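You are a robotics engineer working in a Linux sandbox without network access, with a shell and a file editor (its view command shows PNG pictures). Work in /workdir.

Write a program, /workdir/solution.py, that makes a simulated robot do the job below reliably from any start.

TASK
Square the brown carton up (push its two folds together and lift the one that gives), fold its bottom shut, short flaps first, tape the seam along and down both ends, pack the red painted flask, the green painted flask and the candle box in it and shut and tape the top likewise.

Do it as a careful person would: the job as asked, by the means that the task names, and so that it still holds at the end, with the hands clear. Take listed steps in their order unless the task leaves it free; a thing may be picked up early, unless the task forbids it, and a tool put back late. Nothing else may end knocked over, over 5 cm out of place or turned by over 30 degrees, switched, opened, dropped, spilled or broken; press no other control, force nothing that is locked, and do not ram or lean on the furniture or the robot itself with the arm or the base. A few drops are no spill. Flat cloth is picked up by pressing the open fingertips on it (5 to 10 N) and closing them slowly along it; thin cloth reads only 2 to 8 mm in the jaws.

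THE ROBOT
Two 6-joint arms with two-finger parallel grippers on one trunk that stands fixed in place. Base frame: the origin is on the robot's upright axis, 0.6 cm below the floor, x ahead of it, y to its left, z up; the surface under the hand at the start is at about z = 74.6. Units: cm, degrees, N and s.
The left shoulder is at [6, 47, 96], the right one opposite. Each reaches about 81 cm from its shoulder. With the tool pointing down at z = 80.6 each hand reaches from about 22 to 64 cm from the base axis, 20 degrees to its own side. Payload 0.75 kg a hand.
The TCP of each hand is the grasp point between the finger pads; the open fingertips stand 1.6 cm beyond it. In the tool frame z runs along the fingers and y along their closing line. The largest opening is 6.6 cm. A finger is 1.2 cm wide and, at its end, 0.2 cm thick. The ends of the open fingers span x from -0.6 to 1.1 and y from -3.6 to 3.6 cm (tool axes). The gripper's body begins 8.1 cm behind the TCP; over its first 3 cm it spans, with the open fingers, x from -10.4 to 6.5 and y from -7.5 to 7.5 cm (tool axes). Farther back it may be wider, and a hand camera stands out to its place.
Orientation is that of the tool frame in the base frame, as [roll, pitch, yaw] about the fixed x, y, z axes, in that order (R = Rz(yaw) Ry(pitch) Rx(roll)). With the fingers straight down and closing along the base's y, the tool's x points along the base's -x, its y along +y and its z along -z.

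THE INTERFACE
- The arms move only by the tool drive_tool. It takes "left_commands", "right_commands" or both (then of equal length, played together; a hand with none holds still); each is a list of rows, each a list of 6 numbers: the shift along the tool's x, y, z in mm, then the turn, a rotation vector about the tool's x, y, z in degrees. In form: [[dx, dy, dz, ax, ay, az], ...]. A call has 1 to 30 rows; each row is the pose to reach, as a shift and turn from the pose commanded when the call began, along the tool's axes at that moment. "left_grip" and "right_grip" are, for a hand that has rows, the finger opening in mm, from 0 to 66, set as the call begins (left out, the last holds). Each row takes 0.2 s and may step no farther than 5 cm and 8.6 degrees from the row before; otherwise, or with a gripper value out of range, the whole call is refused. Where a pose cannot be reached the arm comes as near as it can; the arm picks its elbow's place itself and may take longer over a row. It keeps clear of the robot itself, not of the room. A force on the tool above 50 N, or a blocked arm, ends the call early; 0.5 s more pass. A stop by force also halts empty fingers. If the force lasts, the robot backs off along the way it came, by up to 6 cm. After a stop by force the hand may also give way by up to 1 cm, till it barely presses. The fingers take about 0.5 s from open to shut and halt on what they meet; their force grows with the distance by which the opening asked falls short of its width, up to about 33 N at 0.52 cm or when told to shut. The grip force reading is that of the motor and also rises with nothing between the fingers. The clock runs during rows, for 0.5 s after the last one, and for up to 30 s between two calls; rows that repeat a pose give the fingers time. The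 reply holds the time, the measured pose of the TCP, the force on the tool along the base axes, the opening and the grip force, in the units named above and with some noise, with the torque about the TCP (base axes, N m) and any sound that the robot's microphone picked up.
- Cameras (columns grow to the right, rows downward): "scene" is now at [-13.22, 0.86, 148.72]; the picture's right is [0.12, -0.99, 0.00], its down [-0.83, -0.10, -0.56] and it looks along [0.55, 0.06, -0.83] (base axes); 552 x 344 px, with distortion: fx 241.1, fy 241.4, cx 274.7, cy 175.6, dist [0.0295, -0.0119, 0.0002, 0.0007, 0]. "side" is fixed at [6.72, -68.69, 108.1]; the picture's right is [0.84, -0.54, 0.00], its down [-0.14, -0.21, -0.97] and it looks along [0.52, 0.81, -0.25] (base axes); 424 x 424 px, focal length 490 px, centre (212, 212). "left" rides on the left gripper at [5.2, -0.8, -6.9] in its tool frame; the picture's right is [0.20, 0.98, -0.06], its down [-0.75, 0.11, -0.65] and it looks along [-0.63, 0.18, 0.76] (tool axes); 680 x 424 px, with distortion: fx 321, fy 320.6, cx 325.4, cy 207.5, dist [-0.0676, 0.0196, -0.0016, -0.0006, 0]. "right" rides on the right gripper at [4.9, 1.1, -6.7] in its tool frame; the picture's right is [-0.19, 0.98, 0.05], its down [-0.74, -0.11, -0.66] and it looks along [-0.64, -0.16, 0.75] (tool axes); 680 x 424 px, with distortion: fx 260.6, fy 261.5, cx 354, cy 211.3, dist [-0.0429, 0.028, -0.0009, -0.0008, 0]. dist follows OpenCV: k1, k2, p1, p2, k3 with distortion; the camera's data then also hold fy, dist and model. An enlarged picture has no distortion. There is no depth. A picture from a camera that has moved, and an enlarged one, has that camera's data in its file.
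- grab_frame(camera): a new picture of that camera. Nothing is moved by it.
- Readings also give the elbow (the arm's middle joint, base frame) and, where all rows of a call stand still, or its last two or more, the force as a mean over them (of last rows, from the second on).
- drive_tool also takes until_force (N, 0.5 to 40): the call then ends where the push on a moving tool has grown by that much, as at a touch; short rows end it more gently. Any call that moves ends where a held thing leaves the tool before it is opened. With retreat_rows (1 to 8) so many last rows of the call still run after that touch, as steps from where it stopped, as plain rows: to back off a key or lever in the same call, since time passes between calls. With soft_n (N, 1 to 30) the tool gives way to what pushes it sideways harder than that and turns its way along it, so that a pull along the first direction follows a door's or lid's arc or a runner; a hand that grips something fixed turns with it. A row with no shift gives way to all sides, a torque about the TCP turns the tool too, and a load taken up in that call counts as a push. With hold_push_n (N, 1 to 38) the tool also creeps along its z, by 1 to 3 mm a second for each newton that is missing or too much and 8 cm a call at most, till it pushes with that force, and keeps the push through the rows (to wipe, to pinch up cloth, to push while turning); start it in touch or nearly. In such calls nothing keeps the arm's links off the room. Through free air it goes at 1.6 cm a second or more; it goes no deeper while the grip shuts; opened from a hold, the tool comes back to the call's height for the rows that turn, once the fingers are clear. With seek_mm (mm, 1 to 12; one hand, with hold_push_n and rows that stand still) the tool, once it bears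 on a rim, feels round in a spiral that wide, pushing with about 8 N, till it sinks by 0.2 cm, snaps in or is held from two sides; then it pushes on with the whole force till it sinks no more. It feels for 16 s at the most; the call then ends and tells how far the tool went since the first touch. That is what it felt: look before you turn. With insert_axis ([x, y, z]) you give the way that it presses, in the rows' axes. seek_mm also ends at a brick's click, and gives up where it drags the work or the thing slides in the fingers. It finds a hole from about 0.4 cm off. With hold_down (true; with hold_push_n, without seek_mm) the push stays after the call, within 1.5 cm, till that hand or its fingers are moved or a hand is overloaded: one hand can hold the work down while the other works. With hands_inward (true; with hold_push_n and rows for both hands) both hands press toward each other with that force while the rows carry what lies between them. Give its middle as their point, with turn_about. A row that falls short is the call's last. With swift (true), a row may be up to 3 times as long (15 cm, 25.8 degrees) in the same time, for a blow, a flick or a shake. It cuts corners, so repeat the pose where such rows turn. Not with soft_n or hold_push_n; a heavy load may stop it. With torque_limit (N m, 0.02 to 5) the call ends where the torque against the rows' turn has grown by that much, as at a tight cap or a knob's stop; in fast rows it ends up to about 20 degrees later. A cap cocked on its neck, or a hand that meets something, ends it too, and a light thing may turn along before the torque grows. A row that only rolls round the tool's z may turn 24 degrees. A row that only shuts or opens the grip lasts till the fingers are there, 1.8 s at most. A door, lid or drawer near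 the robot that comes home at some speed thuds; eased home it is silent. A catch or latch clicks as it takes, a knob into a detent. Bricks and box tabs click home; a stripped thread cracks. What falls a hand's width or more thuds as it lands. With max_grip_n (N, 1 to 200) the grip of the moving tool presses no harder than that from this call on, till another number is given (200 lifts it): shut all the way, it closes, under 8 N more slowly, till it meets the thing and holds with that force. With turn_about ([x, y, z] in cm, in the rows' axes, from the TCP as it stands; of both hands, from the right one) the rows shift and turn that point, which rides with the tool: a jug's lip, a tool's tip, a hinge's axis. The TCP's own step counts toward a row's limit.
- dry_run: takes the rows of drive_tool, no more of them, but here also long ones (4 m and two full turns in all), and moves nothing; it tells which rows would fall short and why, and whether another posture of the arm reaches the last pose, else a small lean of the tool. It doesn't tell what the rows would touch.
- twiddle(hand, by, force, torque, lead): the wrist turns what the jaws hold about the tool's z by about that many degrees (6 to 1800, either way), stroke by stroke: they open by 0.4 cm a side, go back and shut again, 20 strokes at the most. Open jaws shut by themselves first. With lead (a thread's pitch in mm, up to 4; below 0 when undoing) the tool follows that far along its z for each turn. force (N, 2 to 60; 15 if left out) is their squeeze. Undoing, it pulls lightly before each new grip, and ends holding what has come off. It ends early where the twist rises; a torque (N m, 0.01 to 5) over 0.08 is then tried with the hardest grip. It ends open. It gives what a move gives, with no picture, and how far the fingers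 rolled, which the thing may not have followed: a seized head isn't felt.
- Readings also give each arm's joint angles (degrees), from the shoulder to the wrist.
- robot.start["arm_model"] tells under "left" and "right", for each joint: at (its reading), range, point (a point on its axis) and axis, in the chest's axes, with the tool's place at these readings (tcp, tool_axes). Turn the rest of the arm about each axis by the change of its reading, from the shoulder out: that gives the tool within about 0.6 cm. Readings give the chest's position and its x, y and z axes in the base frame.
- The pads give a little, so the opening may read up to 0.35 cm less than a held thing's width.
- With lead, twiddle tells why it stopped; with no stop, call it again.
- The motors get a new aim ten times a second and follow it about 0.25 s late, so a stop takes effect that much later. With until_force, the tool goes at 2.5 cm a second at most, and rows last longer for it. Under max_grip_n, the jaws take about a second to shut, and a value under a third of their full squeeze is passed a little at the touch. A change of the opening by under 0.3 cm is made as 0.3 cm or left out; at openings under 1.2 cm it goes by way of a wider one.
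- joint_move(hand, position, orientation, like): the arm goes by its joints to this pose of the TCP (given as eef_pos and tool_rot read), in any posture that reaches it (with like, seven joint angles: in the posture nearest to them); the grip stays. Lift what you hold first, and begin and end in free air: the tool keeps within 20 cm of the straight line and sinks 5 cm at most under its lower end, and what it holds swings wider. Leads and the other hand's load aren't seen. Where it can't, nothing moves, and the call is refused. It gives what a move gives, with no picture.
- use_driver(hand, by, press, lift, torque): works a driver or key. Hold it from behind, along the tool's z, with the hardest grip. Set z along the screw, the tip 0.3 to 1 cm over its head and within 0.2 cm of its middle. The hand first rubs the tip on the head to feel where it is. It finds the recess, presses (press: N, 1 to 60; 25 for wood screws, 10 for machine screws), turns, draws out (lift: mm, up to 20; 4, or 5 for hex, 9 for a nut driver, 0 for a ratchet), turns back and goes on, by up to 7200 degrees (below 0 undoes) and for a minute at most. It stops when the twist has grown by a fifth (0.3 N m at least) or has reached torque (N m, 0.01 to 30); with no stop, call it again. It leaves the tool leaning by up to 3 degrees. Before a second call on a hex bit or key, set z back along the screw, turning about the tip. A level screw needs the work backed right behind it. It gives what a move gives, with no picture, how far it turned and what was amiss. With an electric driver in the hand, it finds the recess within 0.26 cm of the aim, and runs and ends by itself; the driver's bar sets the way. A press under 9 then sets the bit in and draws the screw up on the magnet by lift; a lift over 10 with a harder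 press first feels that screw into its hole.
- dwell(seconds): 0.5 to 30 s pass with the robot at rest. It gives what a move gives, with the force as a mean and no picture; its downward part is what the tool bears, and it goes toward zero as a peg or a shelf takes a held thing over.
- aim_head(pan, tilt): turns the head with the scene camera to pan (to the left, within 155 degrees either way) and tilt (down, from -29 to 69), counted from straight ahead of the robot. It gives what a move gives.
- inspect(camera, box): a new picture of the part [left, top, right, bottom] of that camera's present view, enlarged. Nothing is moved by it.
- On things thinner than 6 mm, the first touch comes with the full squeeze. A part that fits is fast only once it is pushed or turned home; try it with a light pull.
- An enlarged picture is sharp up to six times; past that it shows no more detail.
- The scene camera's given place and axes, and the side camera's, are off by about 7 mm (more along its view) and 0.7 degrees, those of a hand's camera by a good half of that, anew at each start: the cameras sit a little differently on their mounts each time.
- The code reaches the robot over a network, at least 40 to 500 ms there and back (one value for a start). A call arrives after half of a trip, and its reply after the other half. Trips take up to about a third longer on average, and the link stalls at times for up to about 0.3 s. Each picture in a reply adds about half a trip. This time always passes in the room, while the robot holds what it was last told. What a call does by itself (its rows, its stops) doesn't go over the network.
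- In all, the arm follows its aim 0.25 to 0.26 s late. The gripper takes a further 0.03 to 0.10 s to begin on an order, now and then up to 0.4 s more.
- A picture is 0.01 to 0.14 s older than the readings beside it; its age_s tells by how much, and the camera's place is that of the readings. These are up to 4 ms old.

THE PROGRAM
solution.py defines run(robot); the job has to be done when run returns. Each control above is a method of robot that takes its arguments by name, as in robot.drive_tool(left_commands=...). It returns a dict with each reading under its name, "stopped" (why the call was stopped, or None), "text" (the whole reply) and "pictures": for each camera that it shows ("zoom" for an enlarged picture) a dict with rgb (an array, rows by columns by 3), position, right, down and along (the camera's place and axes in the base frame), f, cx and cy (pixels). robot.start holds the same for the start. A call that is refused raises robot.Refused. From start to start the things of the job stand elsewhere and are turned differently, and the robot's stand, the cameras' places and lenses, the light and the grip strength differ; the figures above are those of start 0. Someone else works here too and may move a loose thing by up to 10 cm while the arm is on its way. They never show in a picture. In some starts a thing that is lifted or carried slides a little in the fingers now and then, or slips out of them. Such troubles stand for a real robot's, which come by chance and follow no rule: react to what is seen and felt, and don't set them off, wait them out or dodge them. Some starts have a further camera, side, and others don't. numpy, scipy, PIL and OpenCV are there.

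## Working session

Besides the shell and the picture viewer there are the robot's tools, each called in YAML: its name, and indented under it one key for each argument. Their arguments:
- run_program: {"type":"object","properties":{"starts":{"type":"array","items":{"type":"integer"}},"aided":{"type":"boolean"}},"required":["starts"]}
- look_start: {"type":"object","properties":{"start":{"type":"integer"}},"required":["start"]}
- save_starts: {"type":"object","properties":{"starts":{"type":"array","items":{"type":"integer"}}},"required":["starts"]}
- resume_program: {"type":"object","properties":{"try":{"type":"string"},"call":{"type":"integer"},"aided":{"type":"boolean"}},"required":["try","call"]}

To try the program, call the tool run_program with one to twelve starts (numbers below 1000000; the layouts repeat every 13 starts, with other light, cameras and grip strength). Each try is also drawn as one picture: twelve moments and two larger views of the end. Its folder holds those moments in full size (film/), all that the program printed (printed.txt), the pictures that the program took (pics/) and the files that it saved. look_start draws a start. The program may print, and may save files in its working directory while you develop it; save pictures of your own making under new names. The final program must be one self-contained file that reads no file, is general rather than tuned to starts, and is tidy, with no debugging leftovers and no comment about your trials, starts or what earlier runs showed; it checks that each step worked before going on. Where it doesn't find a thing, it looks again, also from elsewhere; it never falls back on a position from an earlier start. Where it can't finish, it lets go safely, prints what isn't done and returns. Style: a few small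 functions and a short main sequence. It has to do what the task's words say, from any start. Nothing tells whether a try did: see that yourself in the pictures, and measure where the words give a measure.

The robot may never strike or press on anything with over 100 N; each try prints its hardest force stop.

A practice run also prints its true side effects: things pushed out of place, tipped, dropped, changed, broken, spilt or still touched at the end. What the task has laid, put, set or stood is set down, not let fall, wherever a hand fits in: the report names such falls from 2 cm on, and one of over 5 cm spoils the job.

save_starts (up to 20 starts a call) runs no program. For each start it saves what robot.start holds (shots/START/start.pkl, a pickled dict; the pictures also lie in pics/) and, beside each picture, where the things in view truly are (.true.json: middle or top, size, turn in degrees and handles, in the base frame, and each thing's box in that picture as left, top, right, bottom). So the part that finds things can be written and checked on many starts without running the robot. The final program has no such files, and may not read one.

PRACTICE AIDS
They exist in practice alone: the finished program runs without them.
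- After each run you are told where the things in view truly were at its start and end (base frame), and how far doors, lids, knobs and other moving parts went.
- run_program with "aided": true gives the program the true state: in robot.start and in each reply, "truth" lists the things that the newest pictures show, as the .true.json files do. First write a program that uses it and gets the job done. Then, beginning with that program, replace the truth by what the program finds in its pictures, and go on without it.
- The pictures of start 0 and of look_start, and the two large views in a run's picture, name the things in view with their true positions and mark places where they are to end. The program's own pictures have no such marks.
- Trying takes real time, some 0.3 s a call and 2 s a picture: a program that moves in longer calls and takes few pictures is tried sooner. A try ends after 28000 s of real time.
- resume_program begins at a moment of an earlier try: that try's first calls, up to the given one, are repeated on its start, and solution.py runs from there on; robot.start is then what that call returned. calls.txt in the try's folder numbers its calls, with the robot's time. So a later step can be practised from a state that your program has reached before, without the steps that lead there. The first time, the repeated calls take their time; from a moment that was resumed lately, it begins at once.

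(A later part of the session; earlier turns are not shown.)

```bash
cd /workdir && cat src/c_tape.py src/d_job.py src/z_run.py
```

```text
# ---------------------------------------------------------------- taping

GUN_GRIP = pose([-3.9, -1.87, -.5], rot(Y, -30) @ DOWN)  # leaning, so that the handle bears against the hand
ROLLER = np.array([14.2, -5.1, .1])


class TapeGun:
    """The tape gun in the right hand."""

    def __init__(self, arms, eyes):
        self.arms, self.eyes, self.arm = arms, eyes, arms.arm["right"]
        self.home = self.grip = None  # where the gun lay, and the TCP's pose in its frame
        self.width = np.inf  # of the handle

    def held_at(self, grip):
        self.grip = grip
        self.arm.carry(self.home @ grip, 5, place(inv(grip), NONE), place(inv(grip), ROLLER))

    def take(self, gun):
        arms, G = self.arms, gun @ GUN_GRIP
        arms.hover("right", G, 8, right_grip=56)
        self.eyes.confirm("tape gun", gun_shape, gun, 19)
        self.home = gun if self.home is None else self.home
        arms.rise("right", -7.7, .8)
        arms.grip("right", 0)
        if not 1.7 < arms.opening("right") < 2.7:
            raise Failed("the fingers missed the tape gun's handle")
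        self.width = arms.opening("right")
        self.held_at(GUN_GRIP)
        arms.rise("right", 4)
        arms.hover("right", shift(G, 30 * Z), step=2.)

    def put_back(self):
        self.arms.put_back("right")
        self.arms.park("right")
        self.home = None

    def sight(self):
        """See how the gun sits in the fingers."""
        if self.arms.opening("right") < 1:
            raise Failed("the tape gun has slipped out of the fingers")
        self.width = min(self.width, self.arms.opening("right"))
        self.held_at(inv(self.eyes.held(gun_shape(), self.arms.at("right"), inv(self.grip))))

    def at(self, box, s, z, lean):
        """TCP pose with the roller's axis at s along the seam and z over the creases, the gun leaning forward."""
        R = rot(Y, lean) @ np.c_[-Z, -X, Y]
        return box @ pose([s, 0, z] - R @ ROLLER, R) @ self.grip

    def press(self, box, normal, spot, push):
        """Take the roller to a spot and follow the face till it bears; gives the box frame as felt, or None."""
        arms, felt = self.arms, box
        for _ in range(5):
            arms.move(arms.goal("left") if "left" in push else None, self.at(felt, *spot), push=push, step=.4)
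            log(f'  p {SPY.n} z{spot[1]:.0f} felt {(felt-JOB.box)[:3,3]@normal:.1f} miss {fm(box[:3,:3].T@arms.miss("right"))} F {real_force():.1f} {slip()} G{arms.now["right_grip_force"]} {SPY.snd}') if abs(normal[2])<.5 else 0
            if arms.opening("right") > self.width + .065:  # more would only twist the handle in the jaws
                return felt
            miss = arms.miss("right") @ normal
            felt = shift(felt, miss * normal)
            if norm(felt - box) > 4 or norm(arms.miss("right")) > 3.5:
                return None
            if abs(miss) < .35:
                return felt
        return None

    def roll(self, box, normal, first, last, pieces=1):
        """Roll along a face, listening for the tape to run."""
        arms, on_top, R = self.arms, normal[2] > 0, box[:3, :3]
        marks, normal, felt = np.linspace(first, last, pieces + 1), R @ normal, box

        def lift(*spots):
            way = [self.at(box, *spots[0])] + [self.at(shift(box, 1.5 * normal), *p) for p in spots]
            if felt is None:
                way[0] = shift(arms.goal("right"), arms.miss("right"))
                way[0] = shift(way[0], (way[1] - way[0])[:3, 3] @ normal * normal)
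            arms.move(None if on_top else arms.goal("left"), way, push={"left": -HOLD_DOWN * Z}, step=.7)

        for a, b in zip(marks, marks[1:]):
            for aside, harder in (0, 1), (0, 1.2), (1.3, 1.1), (-1.3, 1.1):
                heard, force = len(arms.heard), harder * (R @ [1.2, 0, -7.5] if on_top else -5.1 * normal)
                push = {"right": force} if on_top else {"right": force, "left": -.6 * force - HOLD_DOWN * Z}
                if not self.arm.force.any():
                    felt = shift(box, aside * R[:, 1])
                    arms.move(right=self.at(felt, *a), step=.6)
                    felt = self.press(felt, normal, a, push)
                if felt is not None:
                    felt = self.press(felt, normal, b, push)
                dbg(f'roll {fm(b,0)} {aside} felt {felt is not None and fm(R.T@(felt-JOB.box)[:3,3])} miss {fm(R.T@arms.miss("right"))} F {real_force():.1f}', False)
                if felt is not None and "rip" in arms.heard[heard:]:
                    break
                lift(b, a)
                self.sight()
            else:
                raise Failed("the tape did not stick")
        lift(last)

    def tape(self, box):
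        """One strip from the far end wall along the seam and down the near one; tells whether it is unbroken."""
        def hover(*points):
            arms.move(right=[self.at(box, *p) for p in points], step=.8)

        arms = self.arms
        end, top, back, along, ahead = HALF[0] + BOARD / 2 + 1.2, BOARD / 2 + 1.2, -8, -15, 60
        arms.fly(right=self.at(box, -end - 2.5, 4, 0), step=2., flip=False)
        self.sight()
        hover((-end - 2, -4, back))
        self.roll(box, -X, (-end, -4, back), (-end, -.5, back))
        heard = len(arms.heard)
        hover((-end - .5, top + 1.5, back), (-8.4, top + 1.5, along))
        self.sight()
        self.roll(box, Z, (-8.4, top, along), (.3, top, along), 3)
        lift_left(arms, box)
        self.roll(box, Z, (.3, top, along), (8.8, top, along), 3)
        arms.fly(right=self.at(box, end + 1.2, top + 1, ahead), step=1., point=self.arm.point, flip=True)
        self.sight()
        hover((end + 1.2, -1.3, ahead))
        dbg('corner')
        hold_down(arms, tips(box, [3, -3.5, BOARD / 2], 165, 14))
        corner = len(arms.heard)
        self.roll(box, X, (end, -1.3, ahead), (end, -4.6, ahead))
        hover((end + 2, -4, ahead))
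        lift_left(arms, box)
        hover((end + 6, top + 6, 45))
        dbg('cut')
        return "snap" not in arms.heard[heard:corner + 1]


def tape_shows(view, box, spots=block(range(-9, 10, 2), [0], [BOARD / 2]), contrast=.22):
    """Whether each spot of the seam is more orange than the card beside it."""
    orange = np.log((view.rgb[..., 0] + .02) / (view.rgb[..., 2] + .02))
    on, beside = (np.median([sample(orange, view.project(place(box, spots + y * Y))) for y in ys], axis=0)
                  for ys in ((-1, 0, 1), (-5, -4, 4, 5)))
    seen('tape ' + fm(on - beside, 2).replace('0.', '.'), view, partial(box_shape, 90), box, SHUT, 0)
    return on - beside > contrast


def count_gaps(arms, eyes, box):
    """At how many spots along the seam and down both ends no tape is seen."""
    end, above = block([HALF[0] + BOARD / 2], [0], [-1, -2.7, -4.4]), eyes.scene(box[:3, 3], 15)
    arms.fly(right=tips(box, [-21, 17, 6], -52, 20), right_grip=66)
    behind = eyes.hand("right")
    arms.park("right")
    shows = tape_shows(above, box), tape_shows(above, box, end, .06), tape_shows(behind, box, end * [-1, 1, 1], .06)
    return np.sum(~np.concatenate(shows))

# ---------------------------------------------------------------- the job

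UP, SPLAYED, SHUT, SPRUNG = (90, 0, 0, 0), (90, -51, 0, 0), (90, 90, 90, 90), (90, 52, 52, 87)
ITEMS = {  # shape, colour, height of its middle, width, and its place in the box
    "red flask": (partial(flask_shape, red), red, 2.2, 5.7, (-5.8, 0, 30)),
    "green flask": (partial(flask_shape, green), green, 2.2, 5.7, (1.1, 0, 8)),
    "candle box": (candles_shape, pale, 2.05, 4.5, (-2.3, 3.2, 20))}


def box_shape(under, shear, right, left, ends):
    """The standing carton in its box frame, by the angles of its walls and upper flaps."""
    return [(brown, place(pose(-WALL / 2 * Z, rot(X, 90)), carton(shear, (right, ends, left, ends), [under] * 4)))]


class Job:
    """The steps of the job; each looks first, and can be begun again after it failed."""

    def __init__(self, robot):
        self.troubles = Failed, robot.Refused
        self.arms = Arms(robot)
        self.eyes = Eyes(self.arms)
        self.gun = TapeGun(self.arms, self.eyes)
        self.flat = self.spot = self.box = None
        self.height = ON_FLAPS

    def attempt(self, step, hands=tuple(SIDE)):
        """Do a step; if it fails, draw these hands back and begin it again."""
        for tries_left in 3, 2, 1, 0:
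            try:
                return step()
            except self.troubles as trouble:
                failed(trouble)
                self.retreat(hands)
                if not tries_left:
                    raise Failed(trouble)

    def retreat(self, hands):
        """Let go of the work, put back what is carried and take the hands away."""
        arms = self.arms
        for _ in range(4):
            with suppress(*self.troubles):
                for hand in hands:
                    arms.ease_off(hand)
                for hand in hands:
                    arms.back_off(hand)
                for hand in hands:
                    if arms.arm[hand].load:
                        arms.put_back(hand)
                    arms.park(hand)
                return
        raise Failed("the hands can't be drawn back")

    def on_table(self, x, y, z):
        return pose([x, y, self.spot[2, 3] + z])

    def see_lying(self, *shears):
        self.flat, (shear,) = self.eyes.find("carton", lying_shape, self.flat, 18, 42, np.c_[list(shears)], [10])
        return shear

    def see_box(self, *states):
        shape = partial(box_shape, 0 if self.height == ON_FLAPS else 90)
        self.box, angles = self.eyes.find("box", shape, self.box, 17, 42, states, [4, 8, 8, 3])
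        return angles

    def see_item(self, name):
        """Pose, width and parts of a thing that is to be packed."""
        shape, _, height, width, _ = ITEMS[name]
        T, (size,) = self.eyes.find(name, shape, self.on_table(46, 24, height), 8, 180, [[0]], [.06])
        return T, width * (1 + size), [place(T, part) for _, parts in shape(size) for part in parts]

    def survey(self):
        self.arms.park(*SIDE, left_grip=66, right_grip=66)
        ahead = pose([43, -11, 74.6 + FLAT], rot(Z, -90))
        flat, (_, up) = self.eyes.find("carton", lying_shape, ahead, 18, 60, [(2, 0)], [.1, 2])
        self.flat = self.eyes.calibrate(shift(flat, up * Z))
        self.spot = pose([41, -4.5, self.flat[2, 3] - FLAT], rot(Z, 146))  # where both arms reach the box well

    def square(self):
        hooks = cycle([-.1, -.25, .1])
        for enough in [87] * 6 + [83] * 3:
            shear = self.see_lying(2, 25, 55, 88)
            if shear > enough:
                stand_up(self.arms, self.flat @ lying(shear), self.spot)
                self.box = shift(self.spot, self.height * Z)
                return
            goal = roomy_place(self.eyes, self.flat) if shear < 10 else self.flat
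            if not is_near(goal, self.flat, 2.2, 8):
                slide_flat(self.arms, self.flat, goal)
            elif shear < 10:
                crack_open(self.arms, self.flat, next(hooks))
            else:
                push_square(self.arms, self.flat, shear)
        raise Failed("the carton does not stay square")

    def centre(self, *states):
        """Look at the box, and bring it back to its spot if it has strayed."""
        for _ in range(3):
            angles, aim = self.see_box(*states), shift(self.spot, self.height * Z)
            if angles[2] > 20 or is_near(aim, self.box, 2.5, 6):
                return angles
            drag_box(self.arms, self.box, aim)
        return self.see_box(*states)

    def fold(self, right):
        begun = [(90, a, left, ends) for a in {right, right / 4} for left, ends in ((0, 0), (0, 55), (45, 85))]
        _, right, left, _ = self.centre(*begun, SPRUNG, SHUT)
        before = self.box
        if left < 20:
            fold_short_flaps(self.arms, self.box)
            crease_left_flap(self.arms, self.box)
        fold_long_flaps(self.arms, self.box, 15 - min(right, 52))
        self.see_box(SHUT)
        if not is_near(before, self.box, 4, 12):
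            raise Failed("the box has slid away under the hands")

    def take_gun(self):
        self.gun.take(self.eyes.find("tape gun", gun_shape, self.on_table(46, -42, 2.9), 19)[0])

    def shut(self, right):
        """Fold the upper flaps and tape them; a strip that breaks or has gaps gets another over it."""
        for strip in range(3):
            self.fold(right)
            mark('tape')
            self.attempt(self.take_gun, ["right"])
            unbroken = self.gun.tape(self.box)
            self.gun.put_back()
            self.see_box(SHUT, SPRUNG)
            gaps = count_gaps(self.arms, self.eyes, self.box)
            if (not gaps and unbroken) or (strip and gaps <= 2 * unbroken):
                return
            print('# another strip', gaps, unbroken)
        raise Failed("the tape has gaps")

    def is_bottom_up(self):
        self.see_box(SHUT)
        return tape_shows(self.eyes.scene(self.box[:3, 3], 15), self.box).mean() > .75

    def turn_over(self):
        self.spot[1, 3] = -3.3
        if self.is_bottom_up():
            roll_over(self.arms, shift(self.box, -8.3 * Z), shift(self.spot, (8.3 + BOARD / 2) * Z))
        if self.is_bottom_up():
            raise Failed("the box is still bottom up")
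        self.height = ON_BOTTOM
        self.box = shift(self.spot, self.height * Z)

    def pick(self, name):
        for tries_left in 2, 1, 0:
            item, width, _ = self.see_item(name)
            others = [self.see_item(other)[2] for other in [*ITEMS][[*ITEMS].index(name) + 1:]]
            tight, wide = sorted((min(gap_beside(item, side * width / 2, sum(others, []), x) for x in GRIP_SPAN), side)
                                 for side in (1, -1))
            log(f'# gaps {tight[0]:.1f} {wide[0]:.1f}')
            if wide[0] > 2.6 or not tries_left:
                break
            make_room(self.arms, item, width, others[0])
        way = way_to_item(item, width, *tight)
        self.arms.hover("left", way[-1], 9, left_grip=66)
        self.eyes.confirm(name, ITEMS[name][0], item, 8)
        pick_item(self.arms, way, width)

    def pack(self, name):
        _, colour, _, _, slot = ITEMS[name]
        if self.centre(UP, SPLAYED)[1] > -35:
            splay_flap(self.arms, self.box)
            self.centre(SPLAYED)
        mark('pick')
        if not is_inside(self.arms, self.eyes, self.box, colour):
            self.pick(name)
            put_item(self.arms, self.box, *slot)
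            if not is_inside(self.arms, self.eyes, self.box, colour):
                raise Failed("it is not to be seen in the box")

    def steps(self):
        return [("find the carton", self.survey), ("square it up", self.square),
                ("shut and tape the bottom", partial(self.shut, UP[1])), ("turn it over", self.turn_over),
                *((f"pack the {name}", partial(self.pack, name)) for name in ITEMS),
                ("shut and tape the top", partial(self.shut, SPLAYED[1]))]


def run(robot):
    job = Job(robot)
    steps = job.steps()
    for i, (name, step) in enumerate(steps):
        try:
            job.attempt(step)
        except Failed as trouble:
            print(f"Could not {name}: {trouble}. Not done: {', '.join(name for name, _ in steps[i:])}.")
            return
    print("The box is packed, and taped shut at the bottom and the top.")
```

```bash
cd /workdir && cat src/c_square.py src/c_steps.py
```

```text
# ---------------------------------------------------------------- squaring up

FLAT = .62  # the middle of the flat carton over the table


def lying(shear):
    """Middle of the carton in the frame that it had when flat, once it is opened by shear."""
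    return pose([7.5 * (cosd(shear) - 1), 0, 7.5 * (sind(shear) - sind(2))])


def lying_shape(shear, up=0.):
    return [(brown, place(lying(shear), carton(shear)) + up * Z)]


def roomy_place(eyes, flat):
    """A pose near by for the flat carton, square to the robot and with room for the fingers at both folds."""
    view = eyes.scene(flat[:3, 3], 30)
    busy = np.float32(np.nan_to_num(brown(view)) + green(view) > .5)
    cv2.fillConvexPoly(busy, cv2.convexHull(np.int32(view.project(place(flat, 1.03 * np.vstack(carton(2)))))), 0)
    needs = np.vstack([block(np.linspace(-a, a, 50), np.linspace(-b, b, 12), [0]) for a, b in ((18, 12.5), (23.5, 5))])
    wish = np.array([np.clip(flat[0, 3] - 2, 40, 42), -12, flat[2, 3]])

    def at(change):
        return pose(wish + change * [1, 1, 0], rot(Z, change[2] - 90))

    def cost(change):
        return np.nansum(sample(busy, view.project(place(at(change), needs)))) + norm(change / [2, 3, 8])**2

    return at(min(block(range(-1, 7), range(-8, 9), range(-15, 16, 5)), key=cost))


def slide_flat(arms, flat, goal):
    """Drag the flat carton over the table under the fingertips of both hands."""
    def hands(frame, up=0.):
        return tips(frame, [-13, -5, .25 + up], 40, 13), tips(frame, [12, -5, .4 + up], 120, 13)

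    press = {"left": -5 * Z, "right": -4 * Z}
    arms.fly(*zip(hands(flat, 8), hands(goal)), left_grip=50, right_grip=50)
    arms.move(*hands(flat, 1))
    arms.move(*hands(flat), push=press, step=.5)
    arms.move(*zip(*(hands(blend(flat, goal, k)) for k in (.25, .5, .75, 1))), push=press, step=.7)
    dbg('slid')
    arms.move(*zip(hands(goal), hands(goal, 2)), step=.7)
    arms.move(*hands(goal, 10))
    arms.park(*SIDE)


def at_folds(flat, first, hook, a, gap=(0, 0), up=(0, 0)):
    """Both hands' poses with the carton opened from first to a; a right fingertip reaches by hook below its fold."""
    advance = (flat[1, 3] + 19) * ramp(a, max(first, 62), 90)  # away from the tray, as the left hand leans lower
    frame = flat @ pose([advance - 18.2, 0, -FLAT])
    tilt, z, lean = np.interp(a, [45, 90], [25, 45]), np.interp(a, [55, 90], [.1, 2]), 12 + 3.5 * hook
    stop = [z * cosd(a) - BOARD * sind(a) - .6 * cosd(tilt) - gap[0], 0, z + up[0]]
    fold = np.array([20 + 15 * cosd(a) + gap[1], 0, BOARD + 15 * sind(a) + up[1]])
    fold -= [hook * min(cosd(a) / sind(a) - .2, .25), 0, hook] + 3.3 * rot(Y, lean)[:, 0]
    return tips(frame, stop, 0, tilt), tips(frame, fold, 180, lean, 90)


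def squeeze(arms, hands, angles, force, down=0., step=.4):
    """Push the folds together through some angles; gives how far apart they then are."""
    u = np.cross(hands(90)[0][:3, 1], Z)
    arms.move(*zip(*map(hands, angles)), push={"left": force * u, "right": -force * u - np.outer(down, Z)}, step=step)
    dbg(f'sq {angles[-1]:.0f} {force}')
    return norm(place(arms.at("left"), [-.6, 0, TIP]) - place(arms.at("right"), [0, -3.3, TIP]))


def reach_folds(arms, hands, a):
    """The left fingertips are set on the table as a stop, and the right hand pushes the carton up to them."""
    arms.fly(*zip(hands(a, (.5, 1.7), (10 + a / 8, 10)), hands(90)), left_grip=50, right_grip=66)
    arms.move(*hands(a, (0, 1.7), (2, 3)))
    arms.move(*zip(hands(a, (0, 1.7)), hands(a)), step=.5)


def crack_open(arms, flat, hook):
    """Push the folds of the flat carton together and lift the right one until the creases have given."""
    hands = partial(at_folds, flat, 2, hook)
    reach_folds(arms, hands, 2)
    squeeze(arms, hands, [2], 7)
    flat_length = squeeze(arms, hands, [11], 7)
    squeeze(arms, hands, [11], 17)
    rest = 28 if squeeze(arms, hands, [28], 8) < flat_length - .55 else 2
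    if rest > 2:
        squeeze(arms, hands, [40, 55, 70], 6, step=.7)
        squeeze(arms, hands, [55, 40], 1, step=.8)
    squeeze(arms, hands, [rest], 0)
    arms.move(*zip(hands(rest, (1, 1.5), (.7, 0)), hands(rest, (1.5, 1.5), (12, 12))), step=1.)
    arms.park(*SIDE)


def push_square(arms, flat, shear):
    """Push the opened carton on past square, by as much as the card springs back."""
    hands = partial(at_folds, flat, shear, 1.7)
    slant = Z + flat[:3, 0] / 5

    def right(angles, down, step):
        arms.move(right=[hands(a)[1] for a in angles], push={"right": -np.outer(down, slant)}, step=step)

    reach_folds(arms, hands, shear)
    squeeze(arms, hands, np.linspace(shear, 95, 8), 6, [0, 0, 0, 0, 1, 3, 6, 12], .7)
    lag = (arms.miss("right") - arms.miss("left")) @ flat[:3, 0]
    squeeze(arms, hands, [96], 6 + 1.5 * np.clip(lag, 0, 3), 15)
    arms.move(*hands(98, (4, 0), (1, 0)), push={"right": -15 * slant}, step=.7)
    dbg('left off')
    arms.move(left=hands(97, (9, 0), (16, 0))[0])
    arms.park("left")
    right([105, 115, 125, 135], [14, 12, 9, 8], .6)
    arms.robot.dwell(seconds=5)
    right([125, 115, 105, 95, 90], [2, 1, 0, 0, 0], .7)
    arms.move(right=[hands(90, (0, 1), (0, z))[1] for z in (1, 6)], step=1.)
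    arms.park("right")

# ---------------------------------------------------------------- folding, carrying and packing

HOLD_DOWN = 18
GRIP_SPAN = np.linspace(-2.5, 2.5, 11)  # where the fingers may lie along an item


def flap_axes(side, a):
    """Directions along a flap that is folded in by a, and out of its outer face."""
    return Z * cosd(a) - side * sind(a), side * cosd(a) + Z * sind(a)


def on_flap(side, a, r, off=BOARD / 2):
    """Point of the box frame r from a flap's crease and off its middle plane."""
    along, out = flap_axes(side, a)
    return np.r_[side[:2] * HALF, -.35 * abs(side[0])] + r * along + off * out


def fold_short_flaps(arms, box):
    """Both hands push the short flaps in; the right one's open fingers end up holding both."""
    def left(a, off=.6, up=0, r=6.2, aside=2):
        return tips(box, on_flap(X, a, r, off) + [0, aside, up], 180, 52)

    def right(a, off=BOARD / 2, up=0):
        p = on_flap(-X, a, 6.6, off) + [3.3, 2, up]
        return tips(box, p, -90, np.interp(p[2], [0, 7], [0, 14]))

    def forces(side, angles):
        return [-box[:3, :3] @ flap_axes(side, a)[1] * min(4, a / 5) for a in angles]

    arms.fly([left(0, 2.5, 7), left(95)], [right(0, 2.5, 4), right(90)], left_grip=0, right_grip=66)
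    arms.move(left(0, 2.5), right(0, 2.5), step=1.)
    A = [0, 12, 25, 38, 50]
    arms.move([left(a) for a in A], [right(a) for a in A], step=.5, push={"left": forces(X, A), "right": forces(-X, A)})
    dbg('short 50')
    A = [65, 80, 100]
    arms.move(left=[left(a) for a in A], step=.7, push={"left": forces(X, A)})
    arms.move(left=[left(70), left(40), left(40, r=5, aside=-1)], step=1.2)
    A = [60, 80, 95]
    arms.move(left=[left(a, r=5, aside=-1) for a in A], step=.7, push={"left": forces(X, A)})
    dbg('reseat')
    A = [65, 80, 90]
    arms.move(right=[right(a) for a in A], step=.7, push={"right": forces(-X, A)})
    dbg('short 90')
    arms.move(left=shift(left(95, up=3, r=5, aside=-1), 9 * box[:3, 0]), right=right(90), push={"right": -6 * Z}, step=1.2)


def brace(box, s, tilt, a=90, off=BOARD / 2):
    """Pose of the open left hand with one fingertip on the left flap and, once that is flat, one on its wall."""
    p = on_flap(-Y, a, 6.6 * cosd(tilt) - BOARD, off) + [s, -3.3 * cosd(tilt), -3.3 * sind(tilt)]
    return tips(box, p, 90, tilt, 90)


def straddle(box, s, up=0., a=90):
    """Pose of the open left hand with one fingertip on the left flap and, once that is flat, one on the right."""
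    return tips(box, on_flap(-Y, a, HALF[1] - 3.3 + (90 - a) / 30) + [s, 3.3, up], 180, 12)


def pinch(box, a=0, s=3., slant=30):
    """Pose of the left hand holding the left flap, leaning toward the near end."""
    along, out = flap_axes(-Y, a)
    z = -X * sind(slant) - along * cosd(slant)
    return box @ pose(on_flap(-Y, a, 5.8, 0) + s * X, np.c_[np.cross(out, z), out, z])


def take_flap(arms, hand, way, approach=None):
    """Pinch a flap at the first of some poses."""
    approach = approach or [way[0] @ pose(-8 * Z)]
    arms.fly(**{hand: approach + way, hand + "_grip": 45})
    arms.move(**{hand: approach + way[:1]}, step=1.)
    arms.grip(hand, 0)
    if not .12 < arms.opening(hand) < .8:
        raise Failed("the fingers missed the flap")


def leave_flap(arms, hand):
    arms.grip(hand, 30)
    arms.move(**{hand: arms.goal(hand) @ pose(-8 * Z)})


def drag_box(arms, box, goal):
    """Pull the open box over the table by its left flap."""
    take_flap(arms, "left", [pinch(box), pinch(goal)])
    arms.move(left=[pinch(blend(box, goal, k)) for k in (.25, .5, .75, 1)], step=.6, turn=2.)
    leave_flap(arms, "left")
    arms.park("left")


def crease_left_flap(arms, box):
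    """Bend the left flap in by hand, since a fingertip that only pushes it slips off while it is stiff."""
    left = partial(pinch, box, s=6.5, slant=60)
    take_flap(arms, "left", [left(0), left(62)])
    A = [15, 30, 45, 62]
    push = [-4 * box[:3, :3] @ sum(flap_axes(-Y, a)) for a in A]
    arms.move(left=[left(a) for a in A], push={"left": push}, step=.7)
    dbg('long 1')
    arms.move(left=left(36), step=.7)
    leave_flap(arms, "left")
    arms.rise("left", 4, 1.5)
    dbg('left flap')


def fold_long_flaps(arms, box, splay):
    """The left hand presses its flap down, the right hand the other; then the left one holds both."""
    def left(*angle):
        return brace(box, 7, 42, *angle)

    def right(a, away=0):
        return tips(box, on_flap(Y, a, 6.4 - abs(a) / 45, .6) + [2, away, 0], -80, 55)

    R = box[:3, :3]
    arms.fly(left=[shift(left(15, 2), R @ [9, 0, 2]), left(90)], left_grip=0)
    arms.move(left=[shift(left(15, 2), 7 * R[:, 0]), left(15, 2)], step=1.5, left_grip=66)
    A = [30, 45, 60, 75, 90]
    arms.move(left=[left(a) for a in A], push={"left": [(30 - a) / 8 * R @ flap_axes(-Y, a)[1] for a in A]}, step=.7)
    arms.move(left=left(90), push={"left": -12 * Z}, step=.7)
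    dbg('long 1 flat')
    arms.expect("the first long flap is not down", *SIDE)
    if arms.arm["right"].force.any():
        arms.move(right=tips(box, [-3, 2, 10], -90, 20))
    outside = right(-splay, max(splay / 17, 0))
    arms.fly(right=[shift(outside, (4 + splay / 10) * Z), outside, right(90)], right_grip=0, point=TIP * Z)
    arms.move(right=[outside, right(-splay)])
    A = np.linspace(-splay, 90, 15)
    push = np.array([-np.clip((a + splay / 2) / 7, 0, 6) * R @ flap_axes(Y, a)[1] for a in A])
    arms.move(left(90), [right(a) for a in A], step=.6, push={"left": -push * [1, 1, 0] - 12 * Z, "right": push})
    arms.move(right=right(90), push={"right": -10 * Z})
    dbg('both flat')
    arms.expect("the second long flap is not down", *SIDE)
    arms.move(left=[left(a) for a in (90, 70, 50, 30)] + [shift(left(30), 4 * Z)], step=1.)
    arms.fly(left=[straddle(box, 7, 3, 25), straddle(box, 7)], step=1.5, point=TIP * Z)
    A = [25, 45, 60, 75, 90]
    arms.move(left=[straddle(box, 7, 0, a) for a in A], push={"left": [(25 - a) / 10 * Z for a in A]}, step=.7)
    arms.move(left=straddle(box, 7), push={"left": -HOLD_DOWN * Z})
    dbg('straddle')
    arms.expect("the long flaps are not held", *SIDE)
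    arms.move(right=shift(right(90), R @ [-4, 9, 7]), step=1.2)
    arms.park("right")


def hold_down(arms, T):
    arms.fly(left=[shift(T, 5 * Z), T], left_grip=66)
    arms.move(left=[T, T], push={"left": [NONE, -HOLD_DOWN * Z]}, step=.8)


def lift_left(arms, box):
    arms.move(left=[shift(arms.goal("left"), box[:3, :3] @ d) for d in (NONE, 2 * Z, [2, -2, 6])], step=1.2)
    arms.park("left")


def roll_over(arms, start, end):
    """Take the box between the hands and turn it upside down about the left fingertip."""
    def hands(frame, a, gap=0, up=0):
        frame, wall = shift(frame, up * Z), HALF[1] + BOARD + gap
        return tips(frame, -wall * Y, 98, 75), tips(frame @ pose(R=rot(Y, -a)), [0, wall, 1.5], -90, 75 + a / 6, 208)

    def carry(way, step, grip=.88):
        squeeze = grip * np.array([place(right, TIP * Z) - place(left, TIP * Z) for left, right in way])
        arms.move(*zip(*way), step=step, turn=4., push={"left": squeeze, "right": -squeeze})

    way = [hands(start, 0), *(hands(blend(start, end, a / 180), a, up=7) for a in range(0, 181, 10)), hands(end, 180)]
    arms.fly(*zip(hands(start, 0, 5, 17), *way), left_grip=0, right_grip=66)
    arms.move(*zip(hands(start, 0, 3, 6), hands(start, 0, 1.5)))
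    arms.move(*way[0], step=.7)
    carry(way[:1], .5)
    carry(way[1:2], .8)
    dbg('lift')
    carry(way[2:-1], 1.)
    carry(way[-1:], .6)
    dbg('down')
    carry(way[-1:], .4, 0)
    arms.move(*hands(end, 180, 1.5), step=.7)
    arms.move(*zip(hands(end, 180, 3, 6), hands(end, 180, 6, 17)))
    arms.park(*SIDE)


def stand_up(arms, tube, spot):
    """Pinch the upper bottom flap of the lying tube and stand the tube at the spot, bottom up."""
    grip = pose([3, -8.3, HALF[1]], rot(Z, 20) @ np.c_[X, -Z, Y])
    end = spot @ pose((ON_FLAPS - WALL / 2) * Z, rot(X, -90))
    yaw = wrap(heading(spot[:3, 0]) - heading(tube[:3, 0]))
    a, b = tube[:3, 3] + 8 * Z, end[:3, 3] + 3 * Z
    way = [tube] + [pose(a + k * (b - a), rot(Z, k * yaw) @ tube[:3, :3] @ rot(X, -90 * min(1, 1.5 * k)))
                    for k in np.linspace(0, 1, 13)] + [end]
    approach = [shift(tube @ grip @ pose(-back * Z, rot(X, -dip)), up * Z) for back, dip, up in ((8, 28, 10), (8, 28, 0), (3, 22, 0))]
    roll = max((pose(R=rot(Z, a)) for a in (0, 180)), key=lambda roll: best_leeway("right", [T @ grip @ roll for T in way]))
    way = [T @ grip @ roll for T in way]
    take_flap(arms, "right", way, [T @ roll for T in approach])
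    arms.move(right=way[1], step=1.)
    arms.move(right=way[2:-1])
    arms.move(right=shift(way[-1], .1 * Z), step=.6)
    dbg('stood')
    arms.grip("right", 25)
    arms.move(right=shift(way[-1], 8 * Z))
    arms.park("right")


def splay_flap(arms, box):
    """Bend the right flap outward, to make room for the hand that packs."""
    def right(a, off=-.6, up=0):
        return tips(box, on_flap(Y, a, 5.8, off) + [3, 0, up], -90, 0, 90)

    hold = pinch(box)
    take_flap(arms, "left", [hold])
    arms.fly(right=[right(0, -3, 5), right(-95)], right_grip=0)
    arms.move(right=right(0, -3), step=1.)
    A = np.linspace(0, -100, 10)
    push = np.array([min(5, -a / 5) * box[:3, :3] @ flap_axes(Y, a)[1] for a in A])
    arms.move(hold, [right(a) for a in A], step=.6, push={"left": -push * [1, 1, 0] - 5 * Z, "right": push})
    dbg('splayed')
    arms.move(hold, [right(-70), right(-40), right(-40, up=6)], step=.8)
    leave_flap(arms, "left")
    arms.park(*SIDE)


def hold_item(item, down=0., roll=0):
    """TCP pose for an item; the hand may be rolled about a fingertip, which lifts the other one."""
    side = pose(3.3 * np.sign(roll) * Y + (1.6 - down) * Z)
    return item @ side @ pose(R=rot(X, -roll)) @ inv(side) @ tips(np.eye(4), [1.4, 0, 1.6 - down], 0, 10)


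def handiest(ways):
    return max(ways, key=lambda way: min(leeway("left", way, False), best_leeway("left", way)))


def gap_beside(item, y, others, x=0.):
    """How far the parts of other things are from a point on an item's side."""
    p = tuple(place(item, [x, y, 0])[:2])
    return min([9] + [-cv2.pointPolygonTest(cv2.convexHull(np.float32(part[:, :2])), p, True) for part in others])


def make_room(arms, item, width, neighbour):
    """Wedge the shut fingers in beside an item and push its neighbour away."""
    side = np.sign(place(inv(item), np.vstack(neighbour))[:, 1].mean())
    gap = partial(gap_beside, item, side * width / 2, neighbour)
    x = min(GRIP_SPAN, key=lambda x: abs(gap(x) - 1.6) + abs(x) / 20)
    stations = [(gap(x) / 2, z) for z in (8, 3, .7)] + [(gap(x) / 2 + .4, -.3), (3, -.3), (2, .3), (2, 8)]
    way = handiest([[tips(item, [x, side * (width / 2 + y), z], a, 10) for y, z in stations] for a in (0, 180)])
    arms.hover("left", way[0], left_grip=0)
    arms.move(left=way[1])
    steps(arms, way[2:-1])
    arms.move(left=way[-1])
    arms.park("left")


def way_to_item(item, width, gap, side):
    """One finger goes into the gap on a wide item's tighter side and nudges it, so that the other just clears it."""
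    slack = 3.3 - width / 2
    first, last, roll = (np.clip(gap / 2 - .2, .3, .7) - slack, -.7 - slack, 18) if slack < .8 else (0, 0, 0)
    stations = [(first, down, roll) for down in (-6, -1.5, .7)]
    stations += [((2 * first + last) / 3, 1.2, roll), (last, 1.2, roll), (last, 1.4, 0), (last, 2.2, 0)]
    return handiest([[hold_item(item @ pose(side * y * Y, rot(Z, a)), down, side * cosd(a) * roll)
                      for y, down, roll in stations] for a in (0, 180)])


def pick_item(arms, way, width):
    """A first, shallow grip brings both fingers inside the tray's rim; the second one reaches under the item's middle."""
    arms.hover("left", way[0], left_grip=66)
    arms.move(left=way[1])
    steps(arms, way[2:-1])
    arms.grip("left", 0)
    log('# first grip', arms.opening("left"))
    arms.grip("left", 10 * max(arms.opening("left"), width - .8) + 7)
    arms.move(left=way[-1], step=.3)
    arms.grip("left", 0)
    if abs(arms.opening("left") + .15 - width) > .8:
        raise Failed("the fingers missed it")
    arms.arm["left"].carry(way[-1], 2)
    arms.move(left=shift(way[-1], 5.2 * Z), step=.8)
    dbg(f'lifted {arms.opening("left")} {inhand()}');tray()


def put_item(arms, box, s, z, roll):
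    """Lower the held item crosswise into the box, rolled so that the hand keeps off the end flaps."""
    def at(s, z, roll, aside=0.):
        height = z + 1.6 * cosd(roll) + 2.3 * sind(roll) - ON_BOTTOM + 2 * BOARD
        return hold_item(box @ pose([s, aside, height], rot(Y, roll) @ rot(Z, 90)), 2.2)

    way = [at(-3.5, 20.5, 46, 1.2), at(-3, 9.5, 30, 1.2), at(-3, 8, 28), at(s, 4.3, roll), at(s, z, roll)]
    arms.fly(left=[shift(way[0], [2, 24, 0])] + way, step=2.)
    arms.move(left=way[0])
    dbg(f'above {inhand()}')
    arms.move(left=way[1:3], step=1., turn=3.)
    dbg('half in')
    arms.move(left=way[3:], step=.7, turn=3.)
    dbg('down')
    arms.arm["left"].carry()
    arms.grip("left", 10 * arms.opening("left") + 9)
    arms.move(left=way[-1] @ pose(-3.2 * Z), step=.7)
    arms.move(left=way[2::-1])
    dbg('out')
    arms.park("left")


def is_inside(arms, eyes, box, colour):
    """Whether a thing of this colour is seen in the open box."""
    arms.fly(right=tips(box, [-3, 10, 11], -90, 0), right_grip=66)
    view = eyes.hand("right")
    seen('inside', view, partial(box_shape, 90), box, SPLAYED, 0)
    items_in(box)
    arms.park("right")
    floor = place(box, block(range(-9, 10), range(-7, 7), [4 - ON_BOTTOM]))
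    log('# area', *[np.sum(sample(c(view), view.project(floor)) > .5) for c in (red, green, pale)])
    return np.sum(sample(colour(view), view.project(floor)) > .5) > 8
```

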